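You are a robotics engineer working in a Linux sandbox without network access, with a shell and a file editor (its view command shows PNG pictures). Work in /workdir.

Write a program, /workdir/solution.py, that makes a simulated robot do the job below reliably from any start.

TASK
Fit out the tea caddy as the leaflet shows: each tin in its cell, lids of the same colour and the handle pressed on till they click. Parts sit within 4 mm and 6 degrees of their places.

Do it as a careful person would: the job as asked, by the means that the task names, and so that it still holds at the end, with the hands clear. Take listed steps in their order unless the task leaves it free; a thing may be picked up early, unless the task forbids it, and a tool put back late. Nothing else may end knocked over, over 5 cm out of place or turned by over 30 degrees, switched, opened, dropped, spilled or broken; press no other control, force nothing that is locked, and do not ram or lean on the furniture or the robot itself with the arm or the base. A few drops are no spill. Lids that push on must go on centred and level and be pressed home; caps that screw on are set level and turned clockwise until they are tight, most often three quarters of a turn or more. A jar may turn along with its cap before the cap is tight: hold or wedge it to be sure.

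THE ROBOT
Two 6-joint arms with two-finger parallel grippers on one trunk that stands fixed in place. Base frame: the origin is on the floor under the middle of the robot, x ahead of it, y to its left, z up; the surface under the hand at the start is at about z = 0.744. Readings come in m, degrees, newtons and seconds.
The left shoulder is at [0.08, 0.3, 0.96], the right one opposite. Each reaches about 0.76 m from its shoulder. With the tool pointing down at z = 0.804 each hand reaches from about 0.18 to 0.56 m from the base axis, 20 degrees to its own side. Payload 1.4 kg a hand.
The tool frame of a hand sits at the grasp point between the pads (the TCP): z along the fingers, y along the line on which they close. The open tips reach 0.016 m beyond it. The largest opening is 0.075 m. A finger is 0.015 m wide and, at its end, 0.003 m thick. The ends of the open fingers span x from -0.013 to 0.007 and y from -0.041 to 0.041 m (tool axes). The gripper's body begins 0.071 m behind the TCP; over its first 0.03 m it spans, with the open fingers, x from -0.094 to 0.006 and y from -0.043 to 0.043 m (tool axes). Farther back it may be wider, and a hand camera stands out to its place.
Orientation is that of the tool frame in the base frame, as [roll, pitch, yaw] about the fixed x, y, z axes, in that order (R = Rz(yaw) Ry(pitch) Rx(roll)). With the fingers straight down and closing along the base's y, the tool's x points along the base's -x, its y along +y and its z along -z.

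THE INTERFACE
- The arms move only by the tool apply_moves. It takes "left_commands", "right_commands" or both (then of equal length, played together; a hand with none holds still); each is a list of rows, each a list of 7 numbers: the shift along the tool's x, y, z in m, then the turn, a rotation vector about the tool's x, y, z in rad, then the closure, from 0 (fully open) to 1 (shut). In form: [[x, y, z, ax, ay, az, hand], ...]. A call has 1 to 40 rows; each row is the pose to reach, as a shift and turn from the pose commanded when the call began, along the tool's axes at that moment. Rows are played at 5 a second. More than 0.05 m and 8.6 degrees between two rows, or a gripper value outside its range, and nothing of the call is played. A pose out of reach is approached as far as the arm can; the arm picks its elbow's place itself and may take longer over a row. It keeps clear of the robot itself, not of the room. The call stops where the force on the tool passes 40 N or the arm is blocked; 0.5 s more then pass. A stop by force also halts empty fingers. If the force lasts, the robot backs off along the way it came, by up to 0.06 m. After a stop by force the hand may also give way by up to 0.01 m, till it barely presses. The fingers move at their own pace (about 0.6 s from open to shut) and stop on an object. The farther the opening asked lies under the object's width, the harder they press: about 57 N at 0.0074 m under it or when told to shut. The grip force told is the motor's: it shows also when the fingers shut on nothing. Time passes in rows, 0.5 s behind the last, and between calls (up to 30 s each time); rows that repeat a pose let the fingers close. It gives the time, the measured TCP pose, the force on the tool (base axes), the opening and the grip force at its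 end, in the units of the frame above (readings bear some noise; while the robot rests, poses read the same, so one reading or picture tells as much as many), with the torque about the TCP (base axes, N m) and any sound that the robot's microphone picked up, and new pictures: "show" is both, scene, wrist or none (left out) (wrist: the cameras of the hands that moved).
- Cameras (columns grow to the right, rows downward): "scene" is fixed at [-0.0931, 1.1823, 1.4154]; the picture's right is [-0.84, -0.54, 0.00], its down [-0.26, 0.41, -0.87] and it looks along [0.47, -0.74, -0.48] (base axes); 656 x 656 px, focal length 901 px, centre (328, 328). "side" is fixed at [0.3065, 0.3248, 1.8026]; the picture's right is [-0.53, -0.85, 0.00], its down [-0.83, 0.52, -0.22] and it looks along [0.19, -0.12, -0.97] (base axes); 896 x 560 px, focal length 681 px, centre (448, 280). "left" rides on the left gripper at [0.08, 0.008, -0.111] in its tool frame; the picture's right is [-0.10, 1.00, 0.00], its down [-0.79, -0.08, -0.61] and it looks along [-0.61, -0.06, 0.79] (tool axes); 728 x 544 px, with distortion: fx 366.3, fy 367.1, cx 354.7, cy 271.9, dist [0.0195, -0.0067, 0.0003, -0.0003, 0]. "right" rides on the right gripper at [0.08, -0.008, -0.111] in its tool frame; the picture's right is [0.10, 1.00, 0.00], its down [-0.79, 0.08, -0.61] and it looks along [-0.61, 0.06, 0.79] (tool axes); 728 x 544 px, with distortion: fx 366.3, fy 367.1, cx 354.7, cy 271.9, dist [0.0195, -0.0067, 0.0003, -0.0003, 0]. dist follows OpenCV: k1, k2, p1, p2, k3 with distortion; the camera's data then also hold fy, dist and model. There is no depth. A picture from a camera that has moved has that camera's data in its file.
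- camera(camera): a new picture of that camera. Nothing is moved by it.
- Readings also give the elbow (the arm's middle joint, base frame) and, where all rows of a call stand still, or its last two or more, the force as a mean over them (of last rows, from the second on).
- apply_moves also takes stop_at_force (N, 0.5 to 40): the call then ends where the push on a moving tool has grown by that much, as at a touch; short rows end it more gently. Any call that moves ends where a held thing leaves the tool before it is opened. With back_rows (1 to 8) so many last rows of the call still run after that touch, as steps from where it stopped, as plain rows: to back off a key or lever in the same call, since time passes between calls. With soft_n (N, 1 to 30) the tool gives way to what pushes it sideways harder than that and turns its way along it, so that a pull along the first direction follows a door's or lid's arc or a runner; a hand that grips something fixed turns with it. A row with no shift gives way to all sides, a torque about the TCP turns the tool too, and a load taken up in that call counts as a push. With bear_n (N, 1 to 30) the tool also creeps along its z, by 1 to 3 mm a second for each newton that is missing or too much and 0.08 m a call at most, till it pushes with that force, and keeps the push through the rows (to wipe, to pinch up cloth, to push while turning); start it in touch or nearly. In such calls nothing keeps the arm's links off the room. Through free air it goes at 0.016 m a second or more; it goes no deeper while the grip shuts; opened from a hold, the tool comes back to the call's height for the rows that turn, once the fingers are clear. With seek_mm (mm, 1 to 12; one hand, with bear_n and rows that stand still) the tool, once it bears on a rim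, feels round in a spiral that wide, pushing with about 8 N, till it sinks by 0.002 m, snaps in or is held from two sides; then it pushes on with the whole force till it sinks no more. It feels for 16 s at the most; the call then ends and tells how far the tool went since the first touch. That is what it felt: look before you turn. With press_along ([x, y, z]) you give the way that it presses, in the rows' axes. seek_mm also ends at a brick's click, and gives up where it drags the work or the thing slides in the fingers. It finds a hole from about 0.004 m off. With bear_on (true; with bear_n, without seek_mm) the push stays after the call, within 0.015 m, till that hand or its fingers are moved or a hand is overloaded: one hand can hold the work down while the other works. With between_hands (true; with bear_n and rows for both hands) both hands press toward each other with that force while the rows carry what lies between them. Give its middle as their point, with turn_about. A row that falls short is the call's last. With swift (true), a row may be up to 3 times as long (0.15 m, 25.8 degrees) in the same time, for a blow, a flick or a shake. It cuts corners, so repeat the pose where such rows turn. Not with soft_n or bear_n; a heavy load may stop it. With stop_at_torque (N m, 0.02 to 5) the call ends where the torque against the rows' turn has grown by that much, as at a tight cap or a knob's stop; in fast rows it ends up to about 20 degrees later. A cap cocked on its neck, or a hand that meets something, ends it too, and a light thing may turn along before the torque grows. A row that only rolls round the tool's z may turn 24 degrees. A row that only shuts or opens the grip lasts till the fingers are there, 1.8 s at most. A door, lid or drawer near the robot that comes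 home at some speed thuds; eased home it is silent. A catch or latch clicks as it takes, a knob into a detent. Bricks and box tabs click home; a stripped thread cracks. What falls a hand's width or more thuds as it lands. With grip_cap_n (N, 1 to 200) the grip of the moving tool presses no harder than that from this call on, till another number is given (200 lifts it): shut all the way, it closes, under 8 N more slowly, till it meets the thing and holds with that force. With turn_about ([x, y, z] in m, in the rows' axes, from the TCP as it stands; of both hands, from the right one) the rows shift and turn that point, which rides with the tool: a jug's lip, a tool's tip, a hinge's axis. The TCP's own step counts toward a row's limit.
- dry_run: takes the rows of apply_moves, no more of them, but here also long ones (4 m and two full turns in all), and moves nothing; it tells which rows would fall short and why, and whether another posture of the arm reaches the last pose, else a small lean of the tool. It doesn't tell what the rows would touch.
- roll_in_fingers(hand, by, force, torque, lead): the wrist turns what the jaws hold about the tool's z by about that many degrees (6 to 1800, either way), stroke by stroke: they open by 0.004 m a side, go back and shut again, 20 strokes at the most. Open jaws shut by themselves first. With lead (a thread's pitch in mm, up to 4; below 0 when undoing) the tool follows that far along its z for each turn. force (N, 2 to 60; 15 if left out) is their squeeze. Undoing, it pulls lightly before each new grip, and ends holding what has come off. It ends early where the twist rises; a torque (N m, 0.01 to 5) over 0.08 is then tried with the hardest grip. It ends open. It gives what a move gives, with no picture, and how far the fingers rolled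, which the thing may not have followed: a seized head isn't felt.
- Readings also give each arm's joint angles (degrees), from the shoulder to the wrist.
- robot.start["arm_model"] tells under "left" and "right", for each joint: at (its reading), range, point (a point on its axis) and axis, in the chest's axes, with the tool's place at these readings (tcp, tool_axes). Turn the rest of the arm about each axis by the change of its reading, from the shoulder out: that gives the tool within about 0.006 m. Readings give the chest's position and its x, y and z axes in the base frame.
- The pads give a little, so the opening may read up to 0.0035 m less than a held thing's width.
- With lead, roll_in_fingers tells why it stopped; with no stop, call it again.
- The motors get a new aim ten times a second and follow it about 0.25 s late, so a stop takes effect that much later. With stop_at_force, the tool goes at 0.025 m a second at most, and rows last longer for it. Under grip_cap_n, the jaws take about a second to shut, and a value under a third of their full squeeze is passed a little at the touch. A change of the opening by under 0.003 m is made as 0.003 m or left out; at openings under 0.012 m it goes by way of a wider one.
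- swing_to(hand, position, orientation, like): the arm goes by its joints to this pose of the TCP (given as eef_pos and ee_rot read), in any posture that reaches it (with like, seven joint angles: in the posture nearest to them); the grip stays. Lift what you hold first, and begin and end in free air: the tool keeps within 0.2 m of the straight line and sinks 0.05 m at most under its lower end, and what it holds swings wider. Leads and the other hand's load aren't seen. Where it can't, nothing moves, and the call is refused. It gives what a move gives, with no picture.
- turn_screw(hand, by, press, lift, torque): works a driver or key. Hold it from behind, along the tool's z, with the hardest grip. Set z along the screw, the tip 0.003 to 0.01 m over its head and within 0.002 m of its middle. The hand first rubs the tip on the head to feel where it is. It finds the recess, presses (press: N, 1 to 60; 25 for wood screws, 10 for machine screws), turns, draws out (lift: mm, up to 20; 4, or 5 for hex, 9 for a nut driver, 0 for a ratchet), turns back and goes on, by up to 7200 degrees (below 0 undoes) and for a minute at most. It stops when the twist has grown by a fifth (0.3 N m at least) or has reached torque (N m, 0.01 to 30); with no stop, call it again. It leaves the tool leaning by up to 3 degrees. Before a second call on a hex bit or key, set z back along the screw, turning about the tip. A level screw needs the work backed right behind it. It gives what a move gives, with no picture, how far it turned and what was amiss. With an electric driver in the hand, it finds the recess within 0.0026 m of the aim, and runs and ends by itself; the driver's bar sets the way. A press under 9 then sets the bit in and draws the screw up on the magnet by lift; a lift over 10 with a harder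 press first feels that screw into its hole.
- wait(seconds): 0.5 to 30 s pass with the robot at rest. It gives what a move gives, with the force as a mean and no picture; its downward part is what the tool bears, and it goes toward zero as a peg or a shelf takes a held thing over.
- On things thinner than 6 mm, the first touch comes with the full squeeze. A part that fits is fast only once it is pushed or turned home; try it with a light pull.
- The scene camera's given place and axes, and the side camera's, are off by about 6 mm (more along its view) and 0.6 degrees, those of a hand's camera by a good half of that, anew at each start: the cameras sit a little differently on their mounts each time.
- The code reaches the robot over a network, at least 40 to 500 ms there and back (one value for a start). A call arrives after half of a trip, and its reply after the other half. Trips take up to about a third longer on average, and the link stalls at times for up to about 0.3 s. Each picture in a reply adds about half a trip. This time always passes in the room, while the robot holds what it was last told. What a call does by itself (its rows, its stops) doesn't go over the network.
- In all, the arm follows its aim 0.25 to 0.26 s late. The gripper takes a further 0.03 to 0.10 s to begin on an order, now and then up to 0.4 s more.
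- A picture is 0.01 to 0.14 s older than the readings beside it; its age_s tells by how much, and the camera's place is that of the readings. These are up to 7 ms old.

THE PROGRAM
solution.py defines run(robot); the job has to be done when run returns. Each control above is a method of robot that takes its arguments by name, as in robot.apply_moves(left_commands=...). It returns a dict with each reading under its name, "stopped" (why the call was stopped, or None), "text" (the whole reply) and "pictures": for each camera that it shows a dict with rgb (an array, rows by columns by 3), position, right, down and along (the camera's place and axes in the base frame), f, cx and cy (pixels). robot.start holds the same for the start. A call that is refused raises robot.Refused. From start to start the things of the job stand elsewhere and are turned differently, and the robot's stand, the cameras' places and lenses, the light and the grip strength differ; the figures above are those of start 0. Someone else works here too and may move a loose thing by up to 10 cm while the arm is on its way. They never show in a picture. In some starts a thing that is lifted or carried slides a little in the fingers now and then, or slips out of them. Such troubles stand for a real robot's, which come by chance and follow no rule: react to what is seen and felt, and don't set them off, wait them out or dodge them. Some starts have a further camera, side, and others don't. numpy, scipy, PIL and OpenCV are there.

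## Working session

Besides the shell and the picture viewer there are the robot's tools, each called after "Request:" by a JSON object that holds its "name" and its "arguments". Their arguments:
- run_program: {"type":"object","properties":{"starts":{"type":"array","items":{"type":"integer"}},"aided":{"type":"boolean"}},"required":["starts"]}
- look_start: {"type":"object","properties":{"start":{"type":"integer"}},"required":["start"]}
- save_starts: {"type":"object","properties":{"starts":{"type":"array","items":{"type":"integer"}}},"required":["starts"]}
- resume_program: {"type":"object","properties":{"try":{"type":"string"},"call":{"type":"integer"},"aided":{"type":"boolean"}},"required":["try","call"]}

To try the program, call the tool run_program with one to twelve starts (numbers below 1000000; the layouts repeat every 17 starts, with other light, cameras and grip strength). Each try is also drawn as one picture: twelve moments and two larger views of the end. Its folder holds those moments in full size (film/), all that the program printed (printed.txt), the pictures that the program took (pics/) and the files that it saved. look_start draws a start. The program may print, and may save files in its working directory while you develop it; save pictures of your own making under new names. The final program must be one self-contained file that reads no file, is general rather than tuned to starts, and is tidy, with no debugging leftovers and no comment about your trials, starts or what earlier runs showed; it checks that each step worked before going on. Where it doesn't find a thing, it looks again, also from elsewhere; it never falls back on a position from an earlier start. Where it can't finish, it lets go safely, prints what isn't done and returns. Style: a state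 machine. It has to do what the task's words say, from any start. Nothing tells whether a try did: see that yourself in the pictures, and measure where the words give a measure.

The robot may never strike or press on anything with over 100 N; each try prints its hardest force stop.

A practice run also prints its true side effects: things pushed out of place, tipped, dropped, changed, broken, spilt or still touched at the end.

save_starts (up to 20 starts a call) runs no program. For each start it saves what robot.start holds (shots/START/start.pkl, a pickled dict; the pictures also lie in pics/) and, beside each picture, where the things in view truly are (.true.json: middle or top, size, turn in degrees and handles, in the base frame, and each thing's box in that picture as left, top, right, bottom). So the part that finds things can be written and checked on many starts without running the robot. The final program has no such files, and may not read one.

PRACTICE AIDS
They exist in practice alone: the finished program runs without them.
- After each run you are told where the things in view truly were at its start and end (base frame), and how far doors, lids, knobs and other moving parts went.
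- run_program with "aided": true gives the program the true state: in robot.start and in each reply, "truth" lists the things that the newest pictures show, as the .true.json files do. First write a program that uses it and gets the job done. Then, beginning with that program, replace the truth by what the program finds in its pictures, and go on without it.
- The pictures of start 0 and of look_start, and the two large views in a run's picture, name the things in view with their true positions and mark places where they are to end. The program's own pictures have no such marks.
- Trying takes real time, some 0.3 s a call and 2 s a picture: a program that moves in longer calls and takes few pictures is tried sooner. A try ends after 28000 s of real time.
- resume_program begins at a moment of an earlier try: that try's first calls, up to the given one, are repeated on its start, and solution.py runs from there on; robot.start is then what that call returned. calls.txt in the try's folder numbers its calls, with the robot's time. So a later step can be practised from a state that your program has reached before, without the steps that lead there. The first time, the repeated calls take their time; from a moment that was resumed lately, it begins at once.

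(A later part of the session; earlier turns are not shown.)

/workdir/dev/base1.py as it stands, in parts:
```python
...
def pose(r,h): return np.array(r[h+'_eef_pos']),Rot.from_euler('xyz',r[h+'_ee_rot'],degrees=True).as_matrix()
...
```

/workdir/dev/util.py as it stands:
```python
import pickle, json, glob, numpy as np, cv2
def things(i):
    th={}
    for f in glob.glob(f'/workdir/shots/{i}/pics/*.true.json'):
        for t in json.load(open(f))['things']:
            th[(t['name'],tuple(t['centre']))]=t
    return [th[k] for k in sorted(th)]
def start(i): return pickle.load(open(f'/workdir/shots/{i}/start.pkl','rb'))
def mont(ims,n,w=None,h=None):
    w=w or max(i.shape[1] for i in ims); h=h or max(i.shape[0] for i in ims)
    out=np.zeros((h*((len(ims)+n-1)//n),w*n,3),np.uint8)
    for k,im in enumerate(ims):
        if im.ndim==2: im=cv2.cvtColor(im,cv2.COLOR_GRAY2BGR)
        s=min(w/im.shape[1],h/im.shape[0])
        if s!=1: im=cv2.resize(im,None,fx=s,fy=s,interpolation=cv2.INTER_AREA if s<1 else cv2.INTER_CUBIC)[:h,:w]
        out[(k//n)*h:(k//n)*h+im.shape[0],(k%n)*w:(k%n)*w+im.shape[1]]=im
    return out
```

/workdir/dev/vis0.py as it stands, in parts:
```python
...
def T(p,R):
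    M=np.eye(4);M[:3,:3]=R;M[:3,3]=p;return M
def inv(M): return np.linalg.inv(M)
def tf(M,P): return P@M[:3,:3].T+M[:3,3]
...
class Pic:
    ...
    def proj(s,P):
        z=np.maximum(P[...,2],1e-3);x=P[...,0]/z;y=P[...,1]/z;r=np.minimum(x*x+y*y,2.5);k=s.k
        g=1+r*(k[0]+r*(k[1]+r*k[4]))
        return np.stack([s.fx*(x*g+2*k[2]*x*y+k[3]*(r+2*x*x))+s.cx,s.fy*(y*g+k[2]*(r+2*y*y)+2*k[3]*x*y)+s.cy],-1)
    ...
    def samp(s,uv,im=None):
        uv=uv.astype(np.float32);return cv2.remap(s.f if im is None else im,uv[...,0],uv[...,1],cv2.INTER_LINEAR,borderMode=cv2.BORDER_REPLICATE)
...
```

```bash
cd /workdir && cat dev/vis0.py && cat solution.py | tail -120
```

```text
import numpy as np, cv2
from base1 import *
GAM=[2.2]
def T(p,R):
    M=np.eye(4);M[:3,:3]=R;M[:3,3]=p;return M
def inv(M): return np.linalg.inv(M)
def tf(M,P): return P@M[:3,:3].T+M[:3,3]
def orth(R):
    u,_,v=np.linalg.svd(R);return u@v
class Pic:
    def __init__(s,d):
        s.rgb=d['rgb'];s.fx=d['f'];s.fy=d.get('fy',d['f']);s.cx=d['cx']-.5;s.cy=d['cy']-.5;s.k=np.array(d.get('dist',np.zeros(5)),float)
        s.T=T(d['position'],orth(np.array([d['right'],d['down'],d['along']]).T))
        s.f=s.rgb.astype(np.float32)
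        s.h,s.w=s.rgb.shape[:2]
    def proj(s,P):
        z=np.maximum(P[...,2],1e-3);x=P[...,0]/z;y=P[...,1]/z;r=np.minimum(x*x+y*y,2.5);k=s.k
        g=1+r*(k[0]+r*(k[1]+r*k[4]))
        return np.stack([s.fx*(x*g+2*k[2]*x*y+k[3]*(r+2*x*x))+s.cx,s.fy*(y*g+k[2]*(r+2*y*y)+2*k[3]*x*y)+s.cy],-1)
    def ray(s,uv):
        K=np.array([[s.fx,0,s.cx],[0,s.fy,s.cy],[0,0,1]])
        a=cv2.undistortPoints(np.array(uv,float).reshape(-1,1,2),K,s.k)[:,0]
        return np.c_[a,np.ones(len(a))]
    def samp(s,uv,im=None):
        uv=uv.astype(np.float32);return cv2.remap(s.f if im is None else im,uv[...,0],uv[...,1],cv2.INTER_LINEAR,borderMode=cv2.BORDER_REPLICATE)
def hidden(P,c,boxes,eps=3e-4):
    d=c-P;d=np.where(np.abs(d)<1e-9,1e-9,d);h=np.zeros(len(P),bool)
    for lo,hi in boxes:
        a=(np.array(lo)+eps-P)/d;b=(np.array(hi)-eps-P)/d
        t0=np.minimum(a,b).max(1);t1=np.maximum(a,b).min(1);h|=(t1>np.maximum(t0,0))&(t0<1)
    return h
def caddy(g):
    L,W,H,l,w,F=g[:6];E=[]
    for s in(-1,1):
        E+=[((-L,s*W,H),(L,s*W,H),40),((s*L,-W,H),(s*L,W,H),26),((-L,s*W,0),(L,s*W,0),40),((s*L,-W,0),(s*L,W,0),26),
            ((-l,s*w,H),(l,s*w,H),34),((s*l,-w,H),(s*l,w,H),22),((-l,s*w,F),(l,s*w,F),20),((s*l,-w,F),(s*l,w,F),14)]
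        for t in(-1,1): E+=[((s*L,t*W,0),(s*L,t*W,H),9)]
    B=[((-L,w,0),(L,W,H)),((-L,-W,0),(L,-w,H)),((l,-W,0),(L,W,H)),((-L,-W,0),(-l,W,H)),((-L,-W,0),(L,W,F))]
    return E,B
def pts(E):
    P=[];D=[];I=[]
    for i,(a,b,n) in enumerate(E):
        a=np.array(a,float);b=np.array(b,float);t=(np.arange(n)+1)/(n+1)
        P.append(a+t[:,None]*(b-a));D.append(np.tile((b-a)/np.linalg.norm(b-a),(n,1)));I+=[i]*n
    return np.vstack(P),np.vstack(D),np.array(I)
def search(pic,uv,n,rad):
    s=np.arange(-rad-2,rad+2.01,.5);t=np.c_[-n[:,1],n[:,0]]
    pr=sum(pic.samp(uv[:,None]+s[None,:,None]*n[:,None]+k*t[:,None]) for k in(-1.5,0,1.5))/3
    g=np.linalg.norm(pr[:,4:]-pr[:,:-4],axis=2);s=s[2:-2]
    sc=g*np.exp(-.5*(s/(rad*.8))**2);sc[:,1:-1]*=(g[:,1:-1]>=g[:,2:])&(g[:,1:-1]>=g[:,:-2]);sc[:,:2]=0;sc[:,-2:]=0
    j=np.clip(sc.argmax(1),2,len(s)-3);i=np.arange(len(j))
    st=np.where(sc[i,j]>0,g[i,j],0);d=s[j]
    if not hasattr(pic,'lin') or pic.lin is None: pic.lin=cv2.GaussianBlur((pic.f/255)**GAM[0],(0,0),.7)
    for it in range(2):
        pr=sum(pic.samp(uv[:,None]+(d[:,None]+np.arange(-2,3))[:,:,None]*n[:,None]+k*t[:,None],pic.lin) for k in(-1.5,0,1.5))
        G=pr[:,2:]-pr[:,:-2];a,b,c=(G*G[:,1:2]).sum(2).T
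        d=d+np.clip(.5*(a-c)/np.minimum(a-2*b+c,-1e-9),-.6,.6)
    return d,st
def step(M,x,c=np.zeros(3)):
    return M@T(x[:3],rotv(x[3:]))
def fit(pic,M,model,mask=None,rads=(12,8,5,3,2,2),ret=False):
    E,B=model;P0,D0,I0=pts(E)
    for rad in rads:
        Pc=tf(M,P0);uv=pic.proj(Pc)
        ok=~hidden(P0,inv(M)[:3,3],B)&(Pc[:,2]>.02)&(uv[:,0]>4)&(uv[:,1]>4)&(uv[:,0]<pic.w-5)&(uv[:,1]<pic.h-5)
        if mask is not None: ok[ok]&=mask[uv[ok,1].astype(int),uv[ok,0].astype(int)]==0
        if ok.sum()<20: return (M,0,None) if ret else (M,0)
        P=P0[ok];uv=uv[ok];t=pic.proj(tf(M,P+1e-4*D0[ok]))-uv;t/=np.linalg.norm(t,axis=1)[:,None];n=np.c_[t[:,1],-t[:,0]]
        d,g=search(pic,uv,n,rad);tgt=uv+d[:,None]*n;w0=np.clip((g-6)/25,0,1)
        for it in range(4):
            f=lambda x:((pic.proj(tf(step(M,x),P))-tgt)*n).sum(1)
            r=f(np.zeros(6));J=np.array([(f(e)-r)/1e-5 for e in np.eye(6)*1e-5]).T
            w=w0/(1+(r/(rad*.25))**2)**2
            M=step(M,-np.linalg.solve(J.T@(J*w[:,None])+np.eye(6)*1e-1,J.T@(w*r)))
    sc=np.mean((np.abs(r)<.8)&(g>8))
    return (M,sc,(np.nonzero(ok)[0],tgt,n,w0,r)) if ret else (M,sc)
def gmask(pic):
    m=((pic.rgb.max(2)<75)&(np.ptp(pic.rgb,axis=2)<14)).astype(np.uint8);m[:200]=0;m[420:]=1
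    m=cv2.morphologyEx(m,cv2.MORPH_OPEN,np.ones((3,3)));return cv2.dilate(m,np.ones((13,13)))
def draw(pic,M,model,im=None,z=1):
    if im is None: im=cv2.resize(pic.rgb[:,:,::-1],None,fx=z,fy=z,interpolation=cv2.INTER_CUBIC)
    P,_,_=pts(model[0]);P=P[~hidden(P,inv(M)[:3,3],model[1])]
    for u in pic.proj(tf(M,P)): cv2.circle(im,tuple(np.round(((u+.5)*z-.5)*16).astype(int).tolist()),16,(0,0,255),-1,cv2.LINE_AA,4)
    return im
def gfit(pic,M0,model,mask,span=4):
    best=(M0,0)
    for a in sorted([(a,b) for a in range(-span,span+1,2) for b in range(-span,span+1,2)],key=lambda a:a[0]**2+a[1]**2):
        r=fit(pic,T(np.zeros(3),rotv(np.radians([a[0],a[1],0])))@M0,model,mask)
        if r[1]>best[1]: best=r
        if best[1]>.85: break
    return best
def caddy2(g):
    L,W,H,l,w,F,s0,s1,sw,px,gw,gd=g;E,B=caddy(g)
    E=[e for e in E if not(e[0][2]==H and abs(e[0][0])==l)]
    for s in(-1,1):
        E+=[((s*s0,-sw,H),(s*s0,sw,H),7),((s*s1,-sw,H),(s*s1,sw,H),7),((s*(l+gd),-gw,H),(s*(l+gd),gw,H),2),((-px+gw,s*w,H),(px-gw,s*w,H),10)]
        for t in(-1,1):
            E+=[((s*s0,t*sw,H),(s*s1,t*sw,H),2),((s*l,t*gw,H),(s*l,t*w,H),10),((t*(px+gw),s*w,H),(t*l,s*w,H),10),((s*l,t*gw,F),(s*l,t*gw,H),6),((s*l,t*gw,H),(s*(l+gd),t*gw,H),1),((t*px-gw,s*(w+gd),H),(t*px+gw,s*(w+gd),H),2)]
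            for u in(-1,1): E+=[((t*px+u*gw,s*w,F),(t*px+u*gw,s*w,H),6)]
    return E,B
import numpy as np, pickle, cv2, time
from scipy.spatial.transform import Rotation as Rot
np.set_printoptions(precision=4,suppress=True,linewidth=200)
def rotv(v): return Rot.from_rotvec(np.asarray(v,float)).as_matrix()
def logr(R): return Rot.from_matrix(R).as_rotvec()
def Rz(a): c,s=np.cos(a),np.sin(a); return np.array([[c,-s,0],[s,c,0],[0,0,1]])
def Ry(a): c,s=np.cos(a),np.sin(a); return np.array([[c,0,s],[0,1,0],[-s,0,c]])
def Rx(a): c,s=np.cos(a),np.sin(a); return np.array([[1,0,0],[0,c,-s],[0,s,c]])
DOWN=np.diag([-1.,1,-1])
def ori(yaw,tilt=0): return Rz(np.radians(yaw))@Ry(-np.radians(tilt))@DOWN
def pose(r,h): return np.array(r[h+'_eef_pos']),Rot.from_euler('xyz',r[h+'_ee_rot'],degrees=True).as_matrix()
SH={'left':np.array([.06,.3,.9601]),'right':np.array([.06,-.3,.9601])}
T0=np.array([[0,0,1.],[0,1,0],[-1,0,0]])
def fk(h,q):
    R=Rz(q[0]);p=SH[h]+R@[.02,0,0]
    R=R@Ry(q[1]);p=p+R@[0,0,.264]
    R=R@Ry(q[2]);p=p+R@[.245,0,.06]
    R=R@Ry(q[3]);p=p+R@[.074,0,0]
    R=R@Rz(-q[4])@Rx(q[5]);p=p+R@[.1663,0,-.044]
    return p,R@T0
def ik(h,p,R):
    W=p-R@[.044,0,.1663]-SH[h]
    q1=np.arctan2(W[1],W[0]);M=Rz(-q1)@R@T0.T;d=M[:,0]
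    q5=-np.arcsin(d[1]);phi=np.arctan2(-d[2],d[0])
    N=Rz(q5)@Ry(-phi)@M;q6=np.arctan2(N[2,1],N[1,1])
    x=np.hypot(W[0],W[1])-.02-.074*np.cos(phi);z=W[2]+.074*np.sin(phi)
    a=.264;b=np.hypot(.245,.06);c=(x*x+z*z-a*a-b*b)/(2*a*b)
    if c>1: return None
    e=np.arccos(c);q2=np.arctan2(x,z)-np.arctan2(b*np.sin(e),a+b*np.cos(e));q3=e-np.arctan2(.245,.06)
    return np.array([q1,q2,q3,phi-q2-q3,q5,q6])
def qread(r,h):
    q=np.array(r[h+'_joint angles'])[[0,1,3,4,5,6]]-[0,0,90,0,90,0]
    return np.radians(q*([-1,1,1,1,-1,-1] if h=='left' else 1))
class Bot:
    def __init__(s,robot):
        s.r=robot;s.last=robot.start;s.cmd={h:pose(robot.start,h) for h in('left','right')};s.g={'left':0.,'right':0.};s.log=[]
        s.q={h:ik(h,*s.cmd[h]) for h in s.cmd}
    def goq(s,tq,g=None,n=None,hold=0,show=None,tag='',**kw):
        if g: s.g.update(g)
        if n is None: n=max(1,int(np.ceil(max(np.degrees(np.abs(tq[h]-s.q[h])).sum() for h in tq)/7)))
        n=min(n,40-hold)
        for h in tq:
            p0,R0=s.cmd[h];rows=[]
            for k in range(1,n+1):
                p,R=fk(h,s.q[h]+(tq[h]-s.q[h])*k/n)
                rows.append([*map(float,R0.T@(p-p0)),*map(float,logr(R0.T@R)),s.g[h]])
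            kw[h+'_commands']=rows+[rows[-1]]*hold
            s.cmd[h]=(p,R);s.q[h]=tq[h].copy()
        if show: kw['show']=show
        r=s.r.apply_moves(**kw);s.last=r
        s.log.append((tag,{h:s.q[h].copy() for h in s.q},r))
        if r['stopped']: print(len(s.log),r['text'])
        return r
    def save(s): pickle.dump(s.log,open('log.pkl','wb'))
def elbow(h,q): return SH[h]+Rz(q[0])@(np.array([.02,0,0])+Ry(q[1])@[0,0,.264])
def qfine(r,h):
    q=qread(r,h);q0=q.copy();p,R=pose(r,h);e=np.array(r[h+'_elbow'])
    def res(q):
        a,B=fk(h,q);return np.r_[(a-p)*1e4,np.degrees(logr(B@R.T))*10,np.degrees(q-q0)*10,(elbow(h,q)-e)*1e4]
    r0=res(q);J=np.array([(res(q+d)-r0)/1e-5 for d in np.eye(6)*1e-5]).T
    q=q-np.linalg.lstsq(J,r0,rcond=None)[0]
    return q
def jac(h,q):
    p,R=fk(h,q);J=[]
    for d in np.eye(6)*1e-6:
        a,B=fk(h,q+d);J.append(np.r_[a-p,logr(B@R.T)]/1e-6)
    return np.array(J).T
def play(s,paths,show=None,tag='',**kw):
    n=max(len(v) for v in paths.values())
    for h,Q in paths.items():
        p0,R0=s.cmd[h];rows=[]
        for q in list(Q)+[Q[-1]]*(n-len(Q)):
            p,R=fk(h,q);rows.append([*map(float,R0.T@(p-p0)),*map(float,logr(R0.T@R)),s.g[h]])
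        kw[h+'_commands']=rows;s.cmd[h]=(p,R);s.q[h]=q.copy()
    if show: kw['show']=show
    r=s.r.apply_moves(**kw);s.last=r
    s.log.append((tag,{h:s.q[h].copy() for h in s.q},r))
    if r['stopped']: print(len(s.log),r['text'])
    return r
Bot.play=play
def polar(h,az,r,z,yaw,tilt,roll=0):
    p=SH[h]+Rz(np.radians(az))@[r,0,0];p[2]=z
    return ik(h,p,ori(az+yaw,tilt)@Rx(np.radians(roll)))
def run(robot):
    b=Bot(robot); t0=time.time(); rad=np.radians
    T={t['name']:t for t in robot.start['truth']}
    try:
        for (a,c,r,z,yaw,tilt,roll,g) in ((0,0,.22,1.0,0,-5,0,.5),(32,42,.26,1.01,-15,8,8,.9),(-10,10,.30,1.0,25,15,-10,.9),(-42,-32,.26,1.01,15,8,-8,.9)):
            b.goq({'left':polar('left',a,r,z,yaw,tilt,roll),'right':polar('right',c,r,z,yaw,tilt,roll)},g={'left':g,'right':g},show='wrist',hold=3,tag='survey')
        if int(T['tea caddy']['yaw']) not in (-84,-85): return
        b.goq({'left':polar('left',-45,.40,.93,0,0),'right':polar('right',48,.26,1.06,0,65)},g={'left':0,'right':0},show='both',hold=3,tag='grip')
        for yaw,g in ((90,0),(90,.9),(-90,0),(0,1)):
            b.goq({'left':polar('left',-45,.42,.95,yaw,0),'right':polar('right',46,.29,1.05,0,65)},g={'left':g},show='wrist',hold=3,tag='grip')
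        b.goq({'left':polar('left',0,.3,1.0,0,20),'right':polar('right',0,.3,1.0,0,20)},g={'left':0})
        def at(h,name,back,z,tilt,yaw=0):
            v=np.array(T[name]['centre'])-SH[h];az=np.degrees(np.arctan2(v[1],v[0]))
            p=np.array(T[name]['centre'])-Rz(rad(az+yaw))@[back,0,0];p[2]=T['tea caddy']['foot_top_z'][0]+z
            R=ori(az+yaw,tilt)
            b.goq({h:ik(h,p+[0,0,.07],R)});b.goq({h:ik(h,p,R)},show='wrist',hold=3,tag='close');b.goq({h:ik(h,p+[0,0,.07],R)})
        at('left','purple tea tin',0,.12,55)
        at('left','yellow tea tin',0,.11,35)
        at('left','red tin lid',0,.11,10)
        b.goq({'left':polar('left',0,.3,1.0,0,20)})
        at('right','blue tin lid',0,.07,45)
        at('right','green tin lid',0,.05,15)
        at('right','long divider',-.02,.16,50)
        at('right','long divider',-.0,.16,55,35)
        at('right','long divider',-.0,.16,55,-40)
        at('right','long divider',.04,.10,40)
    finally:
        b.save(); print('real',time.time()-t0)
```

```bash
cd /workdir && cat > /tmp/v1.py <<'E'
import sys; sys.path.insert(0,'/workdir/dev')
from util import *
L=pickle.load(open('runs/005_start9/log.pkl','rb'))
ims=[]
for i,(tag,qc,r) in enumerate(L):
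    for c,p in (r.get('pictures') or {}).items():
        if tag=='survey' :
            im=p['rgb'][:,:,::-1].copy(); cv2.putText(im,f'{i} {c}',(10,30),0,1,(0,0,255),2); ims.append(im)
cv2.imwrite('v/a.png',mont(ims,4,480,360))
ims=[]
for i,(tag,qc,r) in enumerate(L):
    for c,p in (r.get('pictures') or {}).items():
        if tag=='close' :
            im=p['rgb'][:,:,::-1].copy(); cv2.putText(im,f'{i} {c}',(10,30),0,1,(0,0,255),2); ims.append(im)
cv2.imwrite('v/b.png',mont(ims,3,640,480))
ims=[]
for i,(tag,qc,r) in enumerate(L):
    for c,p in (r.get('pictures') or {}).items():
        if tag=='grip' and c in('right','scene'):
            im=p['rgb'][:,:,::-1].copy(); cv2.putText(im,f'{i} {c}',(10,30),0,1,(0,0,255),2); ims.append(im)
cv2.imwrite('v/c.png',mont(ims,3,640,480))
E
python3 /tmp/v1.py
```

```text
(no output)
```

View /workdir/v/a.png

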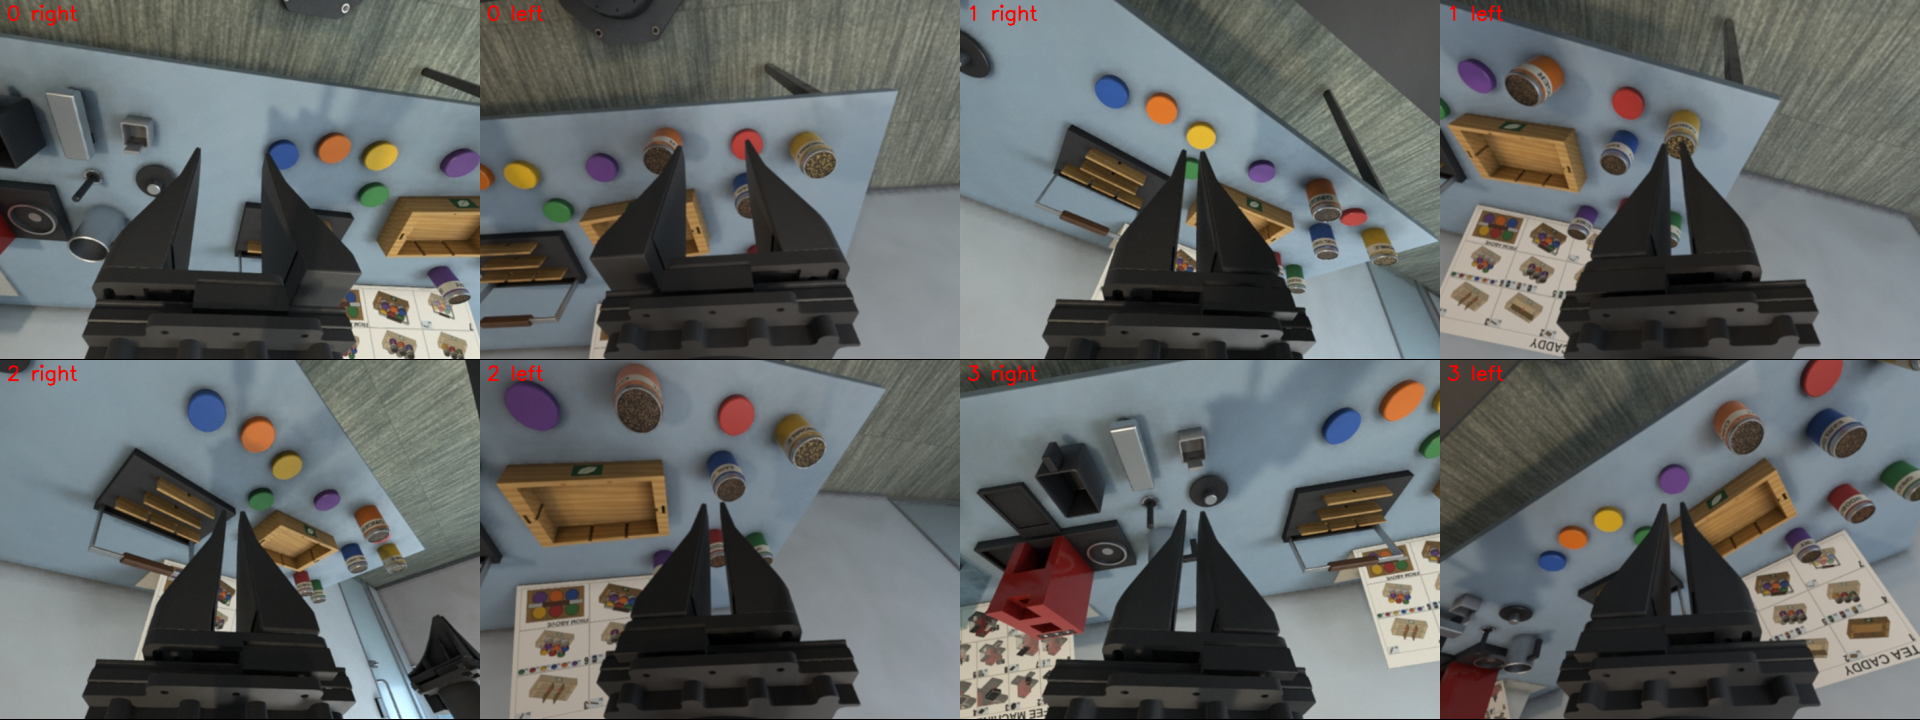

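View /workdir/v/b.png

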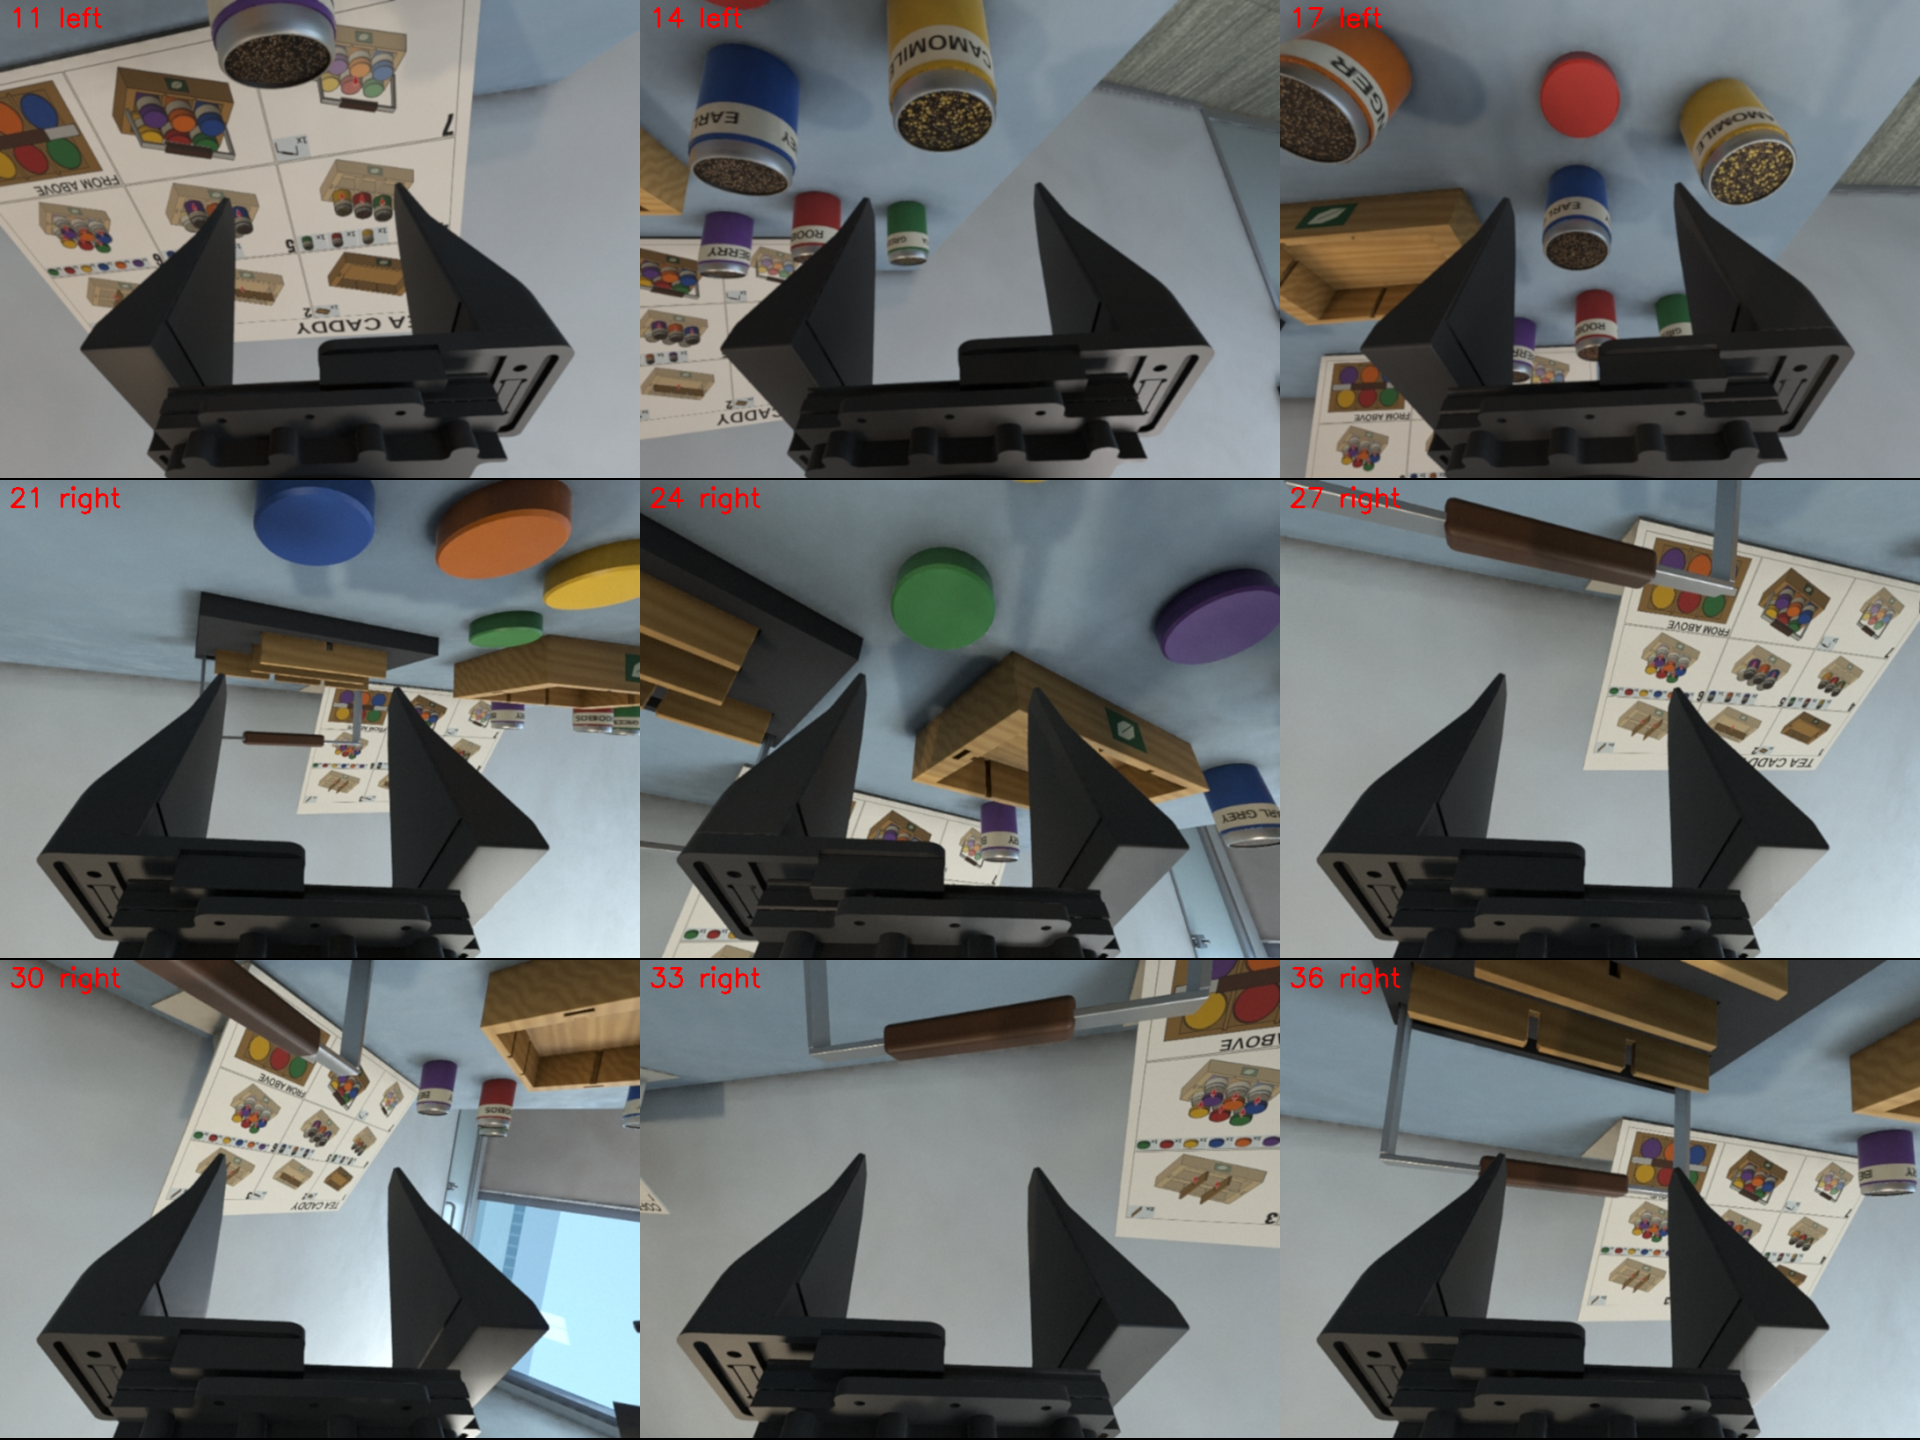

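View /workdir/v/c.png

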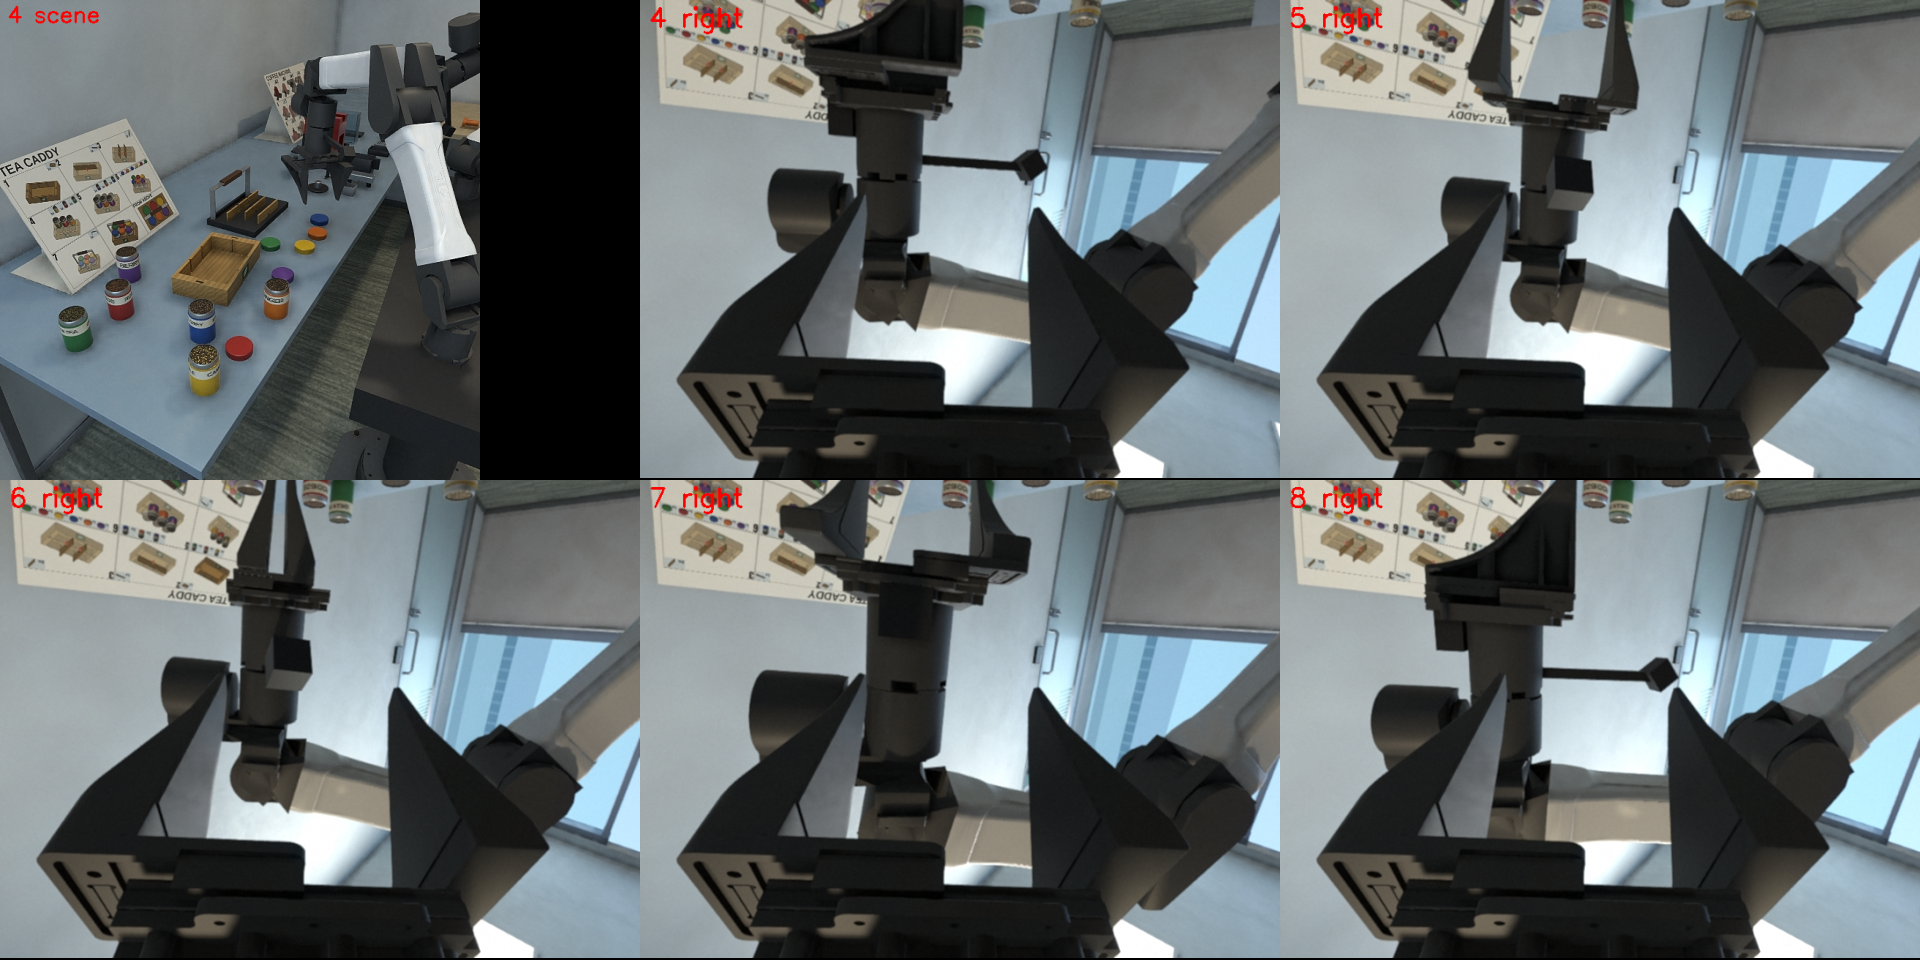

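View /workdir/start0/pics/000_scene.png

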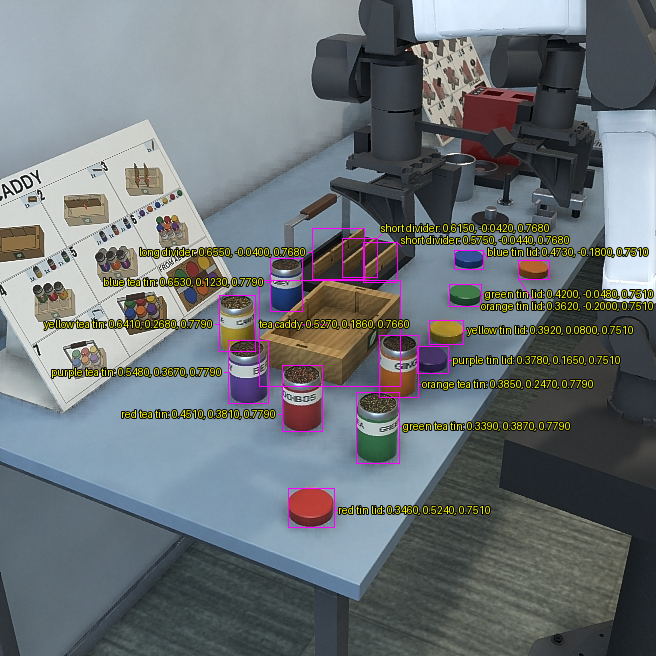

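```bash
cd /workdir && cat > /tmp/v2.py <<'E'
import sys; sys.path.insert(0,'/workdir/dev')
from util import *
from vis0 import *
ims=[]
def grid(im,x0,z0,s,step=10):
    for a in range(-300,301,step):
        c=int((a-x0)*s); r=int((a-z0)*s)
        col=(0,0,255) if a%50==0 else (0,160,160)
        o=im.copy()
        cv2.line(o,(c,0),(c,im.shape[0]),col,1); cv2.line(o,(0,r),(im.shape[1],r),col,1)
        im=cv2.addWeighted(im,.65,o,.35,0)
        if a%50==0: cv2.putText(im,str(a),(c+2,12),0,.45,(0,0,255),1); cv2.putText(im,str(a),(2,r-2),0,.45,(0,0,255),1)
    return im
for st,k,cam,ax,off in ((9,4,'right',0,0),(9,8,'right',0,0),(9,5,'right',1,0),(9,6,'right',1,0),(9,7,'right',1,-.08),(9,4,'scene',0,.04)):
    L=pickle.load(open(f'runs/005_start{st}/log.pkl','rb'))
    r=L[k][2]; pic=Pic(r['pictures'][cam]); M=inv(pic.T)@T(*pose(r,'left'))
    s=2.2; x0,z0=-160,-260
    X,Z=np.meshgrid(x0+np.arange(620)/s,z0+np.arange(640)/s)
    P=np.zeros(X.shape+(3,)); P[...,ax]=X/1e3; P[...,2]=Z/1e3; P[...,1-ax]=off
    im=pic.samp(pic.proj(tf(M,P)))
    im=(255*(im/255)**.55).astype(np.uint8)[:,:,::-1].copy()
    ims.append(grid(im,x0,z0,s)); print(inv(M)[:3,3])
cv2.imwrite('v/a.png',mont(ims,3))
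E
python3 /tmp/v2.py
```

```text
[-0.0283 -0.2993 -0.1033]
[-0.0191 -0.2666 -0.0725]
[ 0.268  -0.0104 -0.0876]
[ 0.268  -0.0094 -0.0881]
[-0.2725 -0.0008 -0.0874]
[ 0.7281  0.4555 -0.3803]
```

View /workdir/v/a.png

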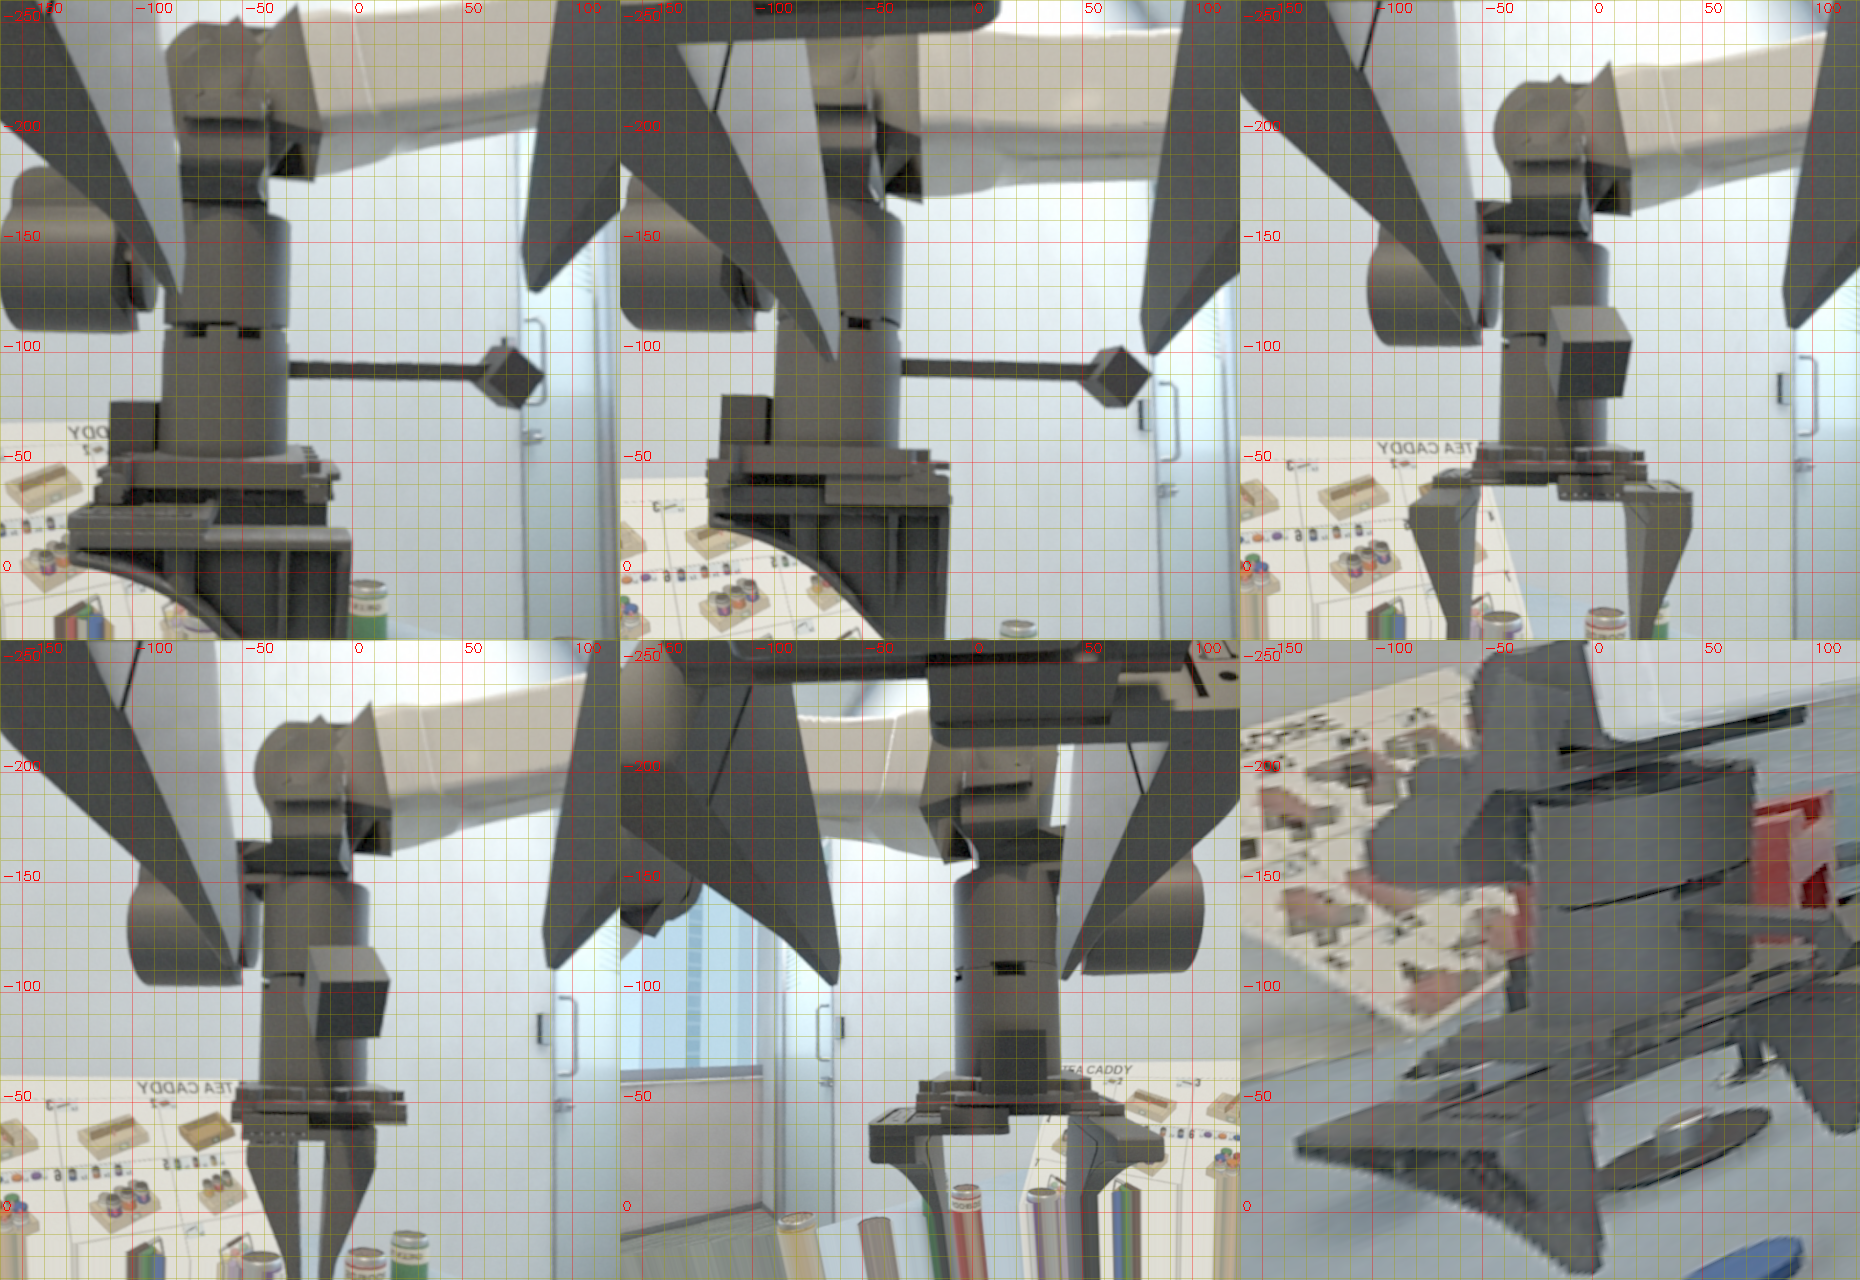

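```bash
cd /workdir && cat >> dev/util.py <<'E'
def grid(im,x0,z0,s,step=10,big=50):
    for a in range(-1000,1001,step):
        c=int(round((a-x0)*s)); r=int(round((a-z0)*s))
        if not(0<=c<im.shape[1] or 0<=r<im.shape[0]): continue
        col=(0,0,255) if a%big==0 else (0,160,160)
        o=im.copy()
        cv2.line(o,(c,0),(c,im.shape[0]),col,1); cv2.line(o,(0,r),(im.shape[1],r),col,1)
        im=cv2.addWeighted(im,.65,o,.35,0)
        if a%big==0: cv2.putText(im,str(a),(c+2,12),0,.45,(0,0,255),1); cv2.putText(im,str(a),(2,r-2),0,.45,(0,0,255),1)
    return im
E
cat > /tmp/v2.py <<'E'
import sys; sys.path.insert(0,'/workdir/dev')
from util import *
from vis0 import *
ims=[]
for st,k,cam,off in ((9,27,'right',.0375),(9,27,'right',-.0375),(9,30,'right',-.0375),(9,11,'left',-.0375)):
    L=pickle.load(open(f'runs/005_start{st}/log.pkl','rb'))
    r=L[k][2]; pic=Pic(r['pictures'][cam]); M=inv(pic.T)@T(*pose(r,cam))
    s=5; x0,z0=-110,-80
    X,Z=np.meshgrid(x0+np.arange(650)/s,z0+np.arange(550)/s)
    P=np.zeros(X.shape+(3,)); P[...,0]=X/1e3; P[...,2]=Z/1e3; P[...,1]=off
    im=pic.samp(pic.proj(tf(M,P)))
    im=(255*(im/255)**.55).astype(np.uint8)[:,:,::-1].copy()
    ims.append(grid(im,x0,z0,s)); print(inv(M)[:3,3])
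L=pickle.load(open(f'runs/005_start0/log.pkl','rb'))
for k in (4,5):
    ims.append((255*(L[k][2]['pictures']['right']['rgb'][::-1,::-1,::-1]/255)**.55).astype(np.uint8))
cv2.imwrite('v/a.png',mont(ims,3,650,550))
E
python3 /tmp/v2.py
```

```text
[ 0.0815 -0.007  -0.1101]
[ 0.0815 -0.007  -0.1101]
[ 0.0813 -0.007  -0.1102]
[ 0.0812  0.0071 -0.1095]
```

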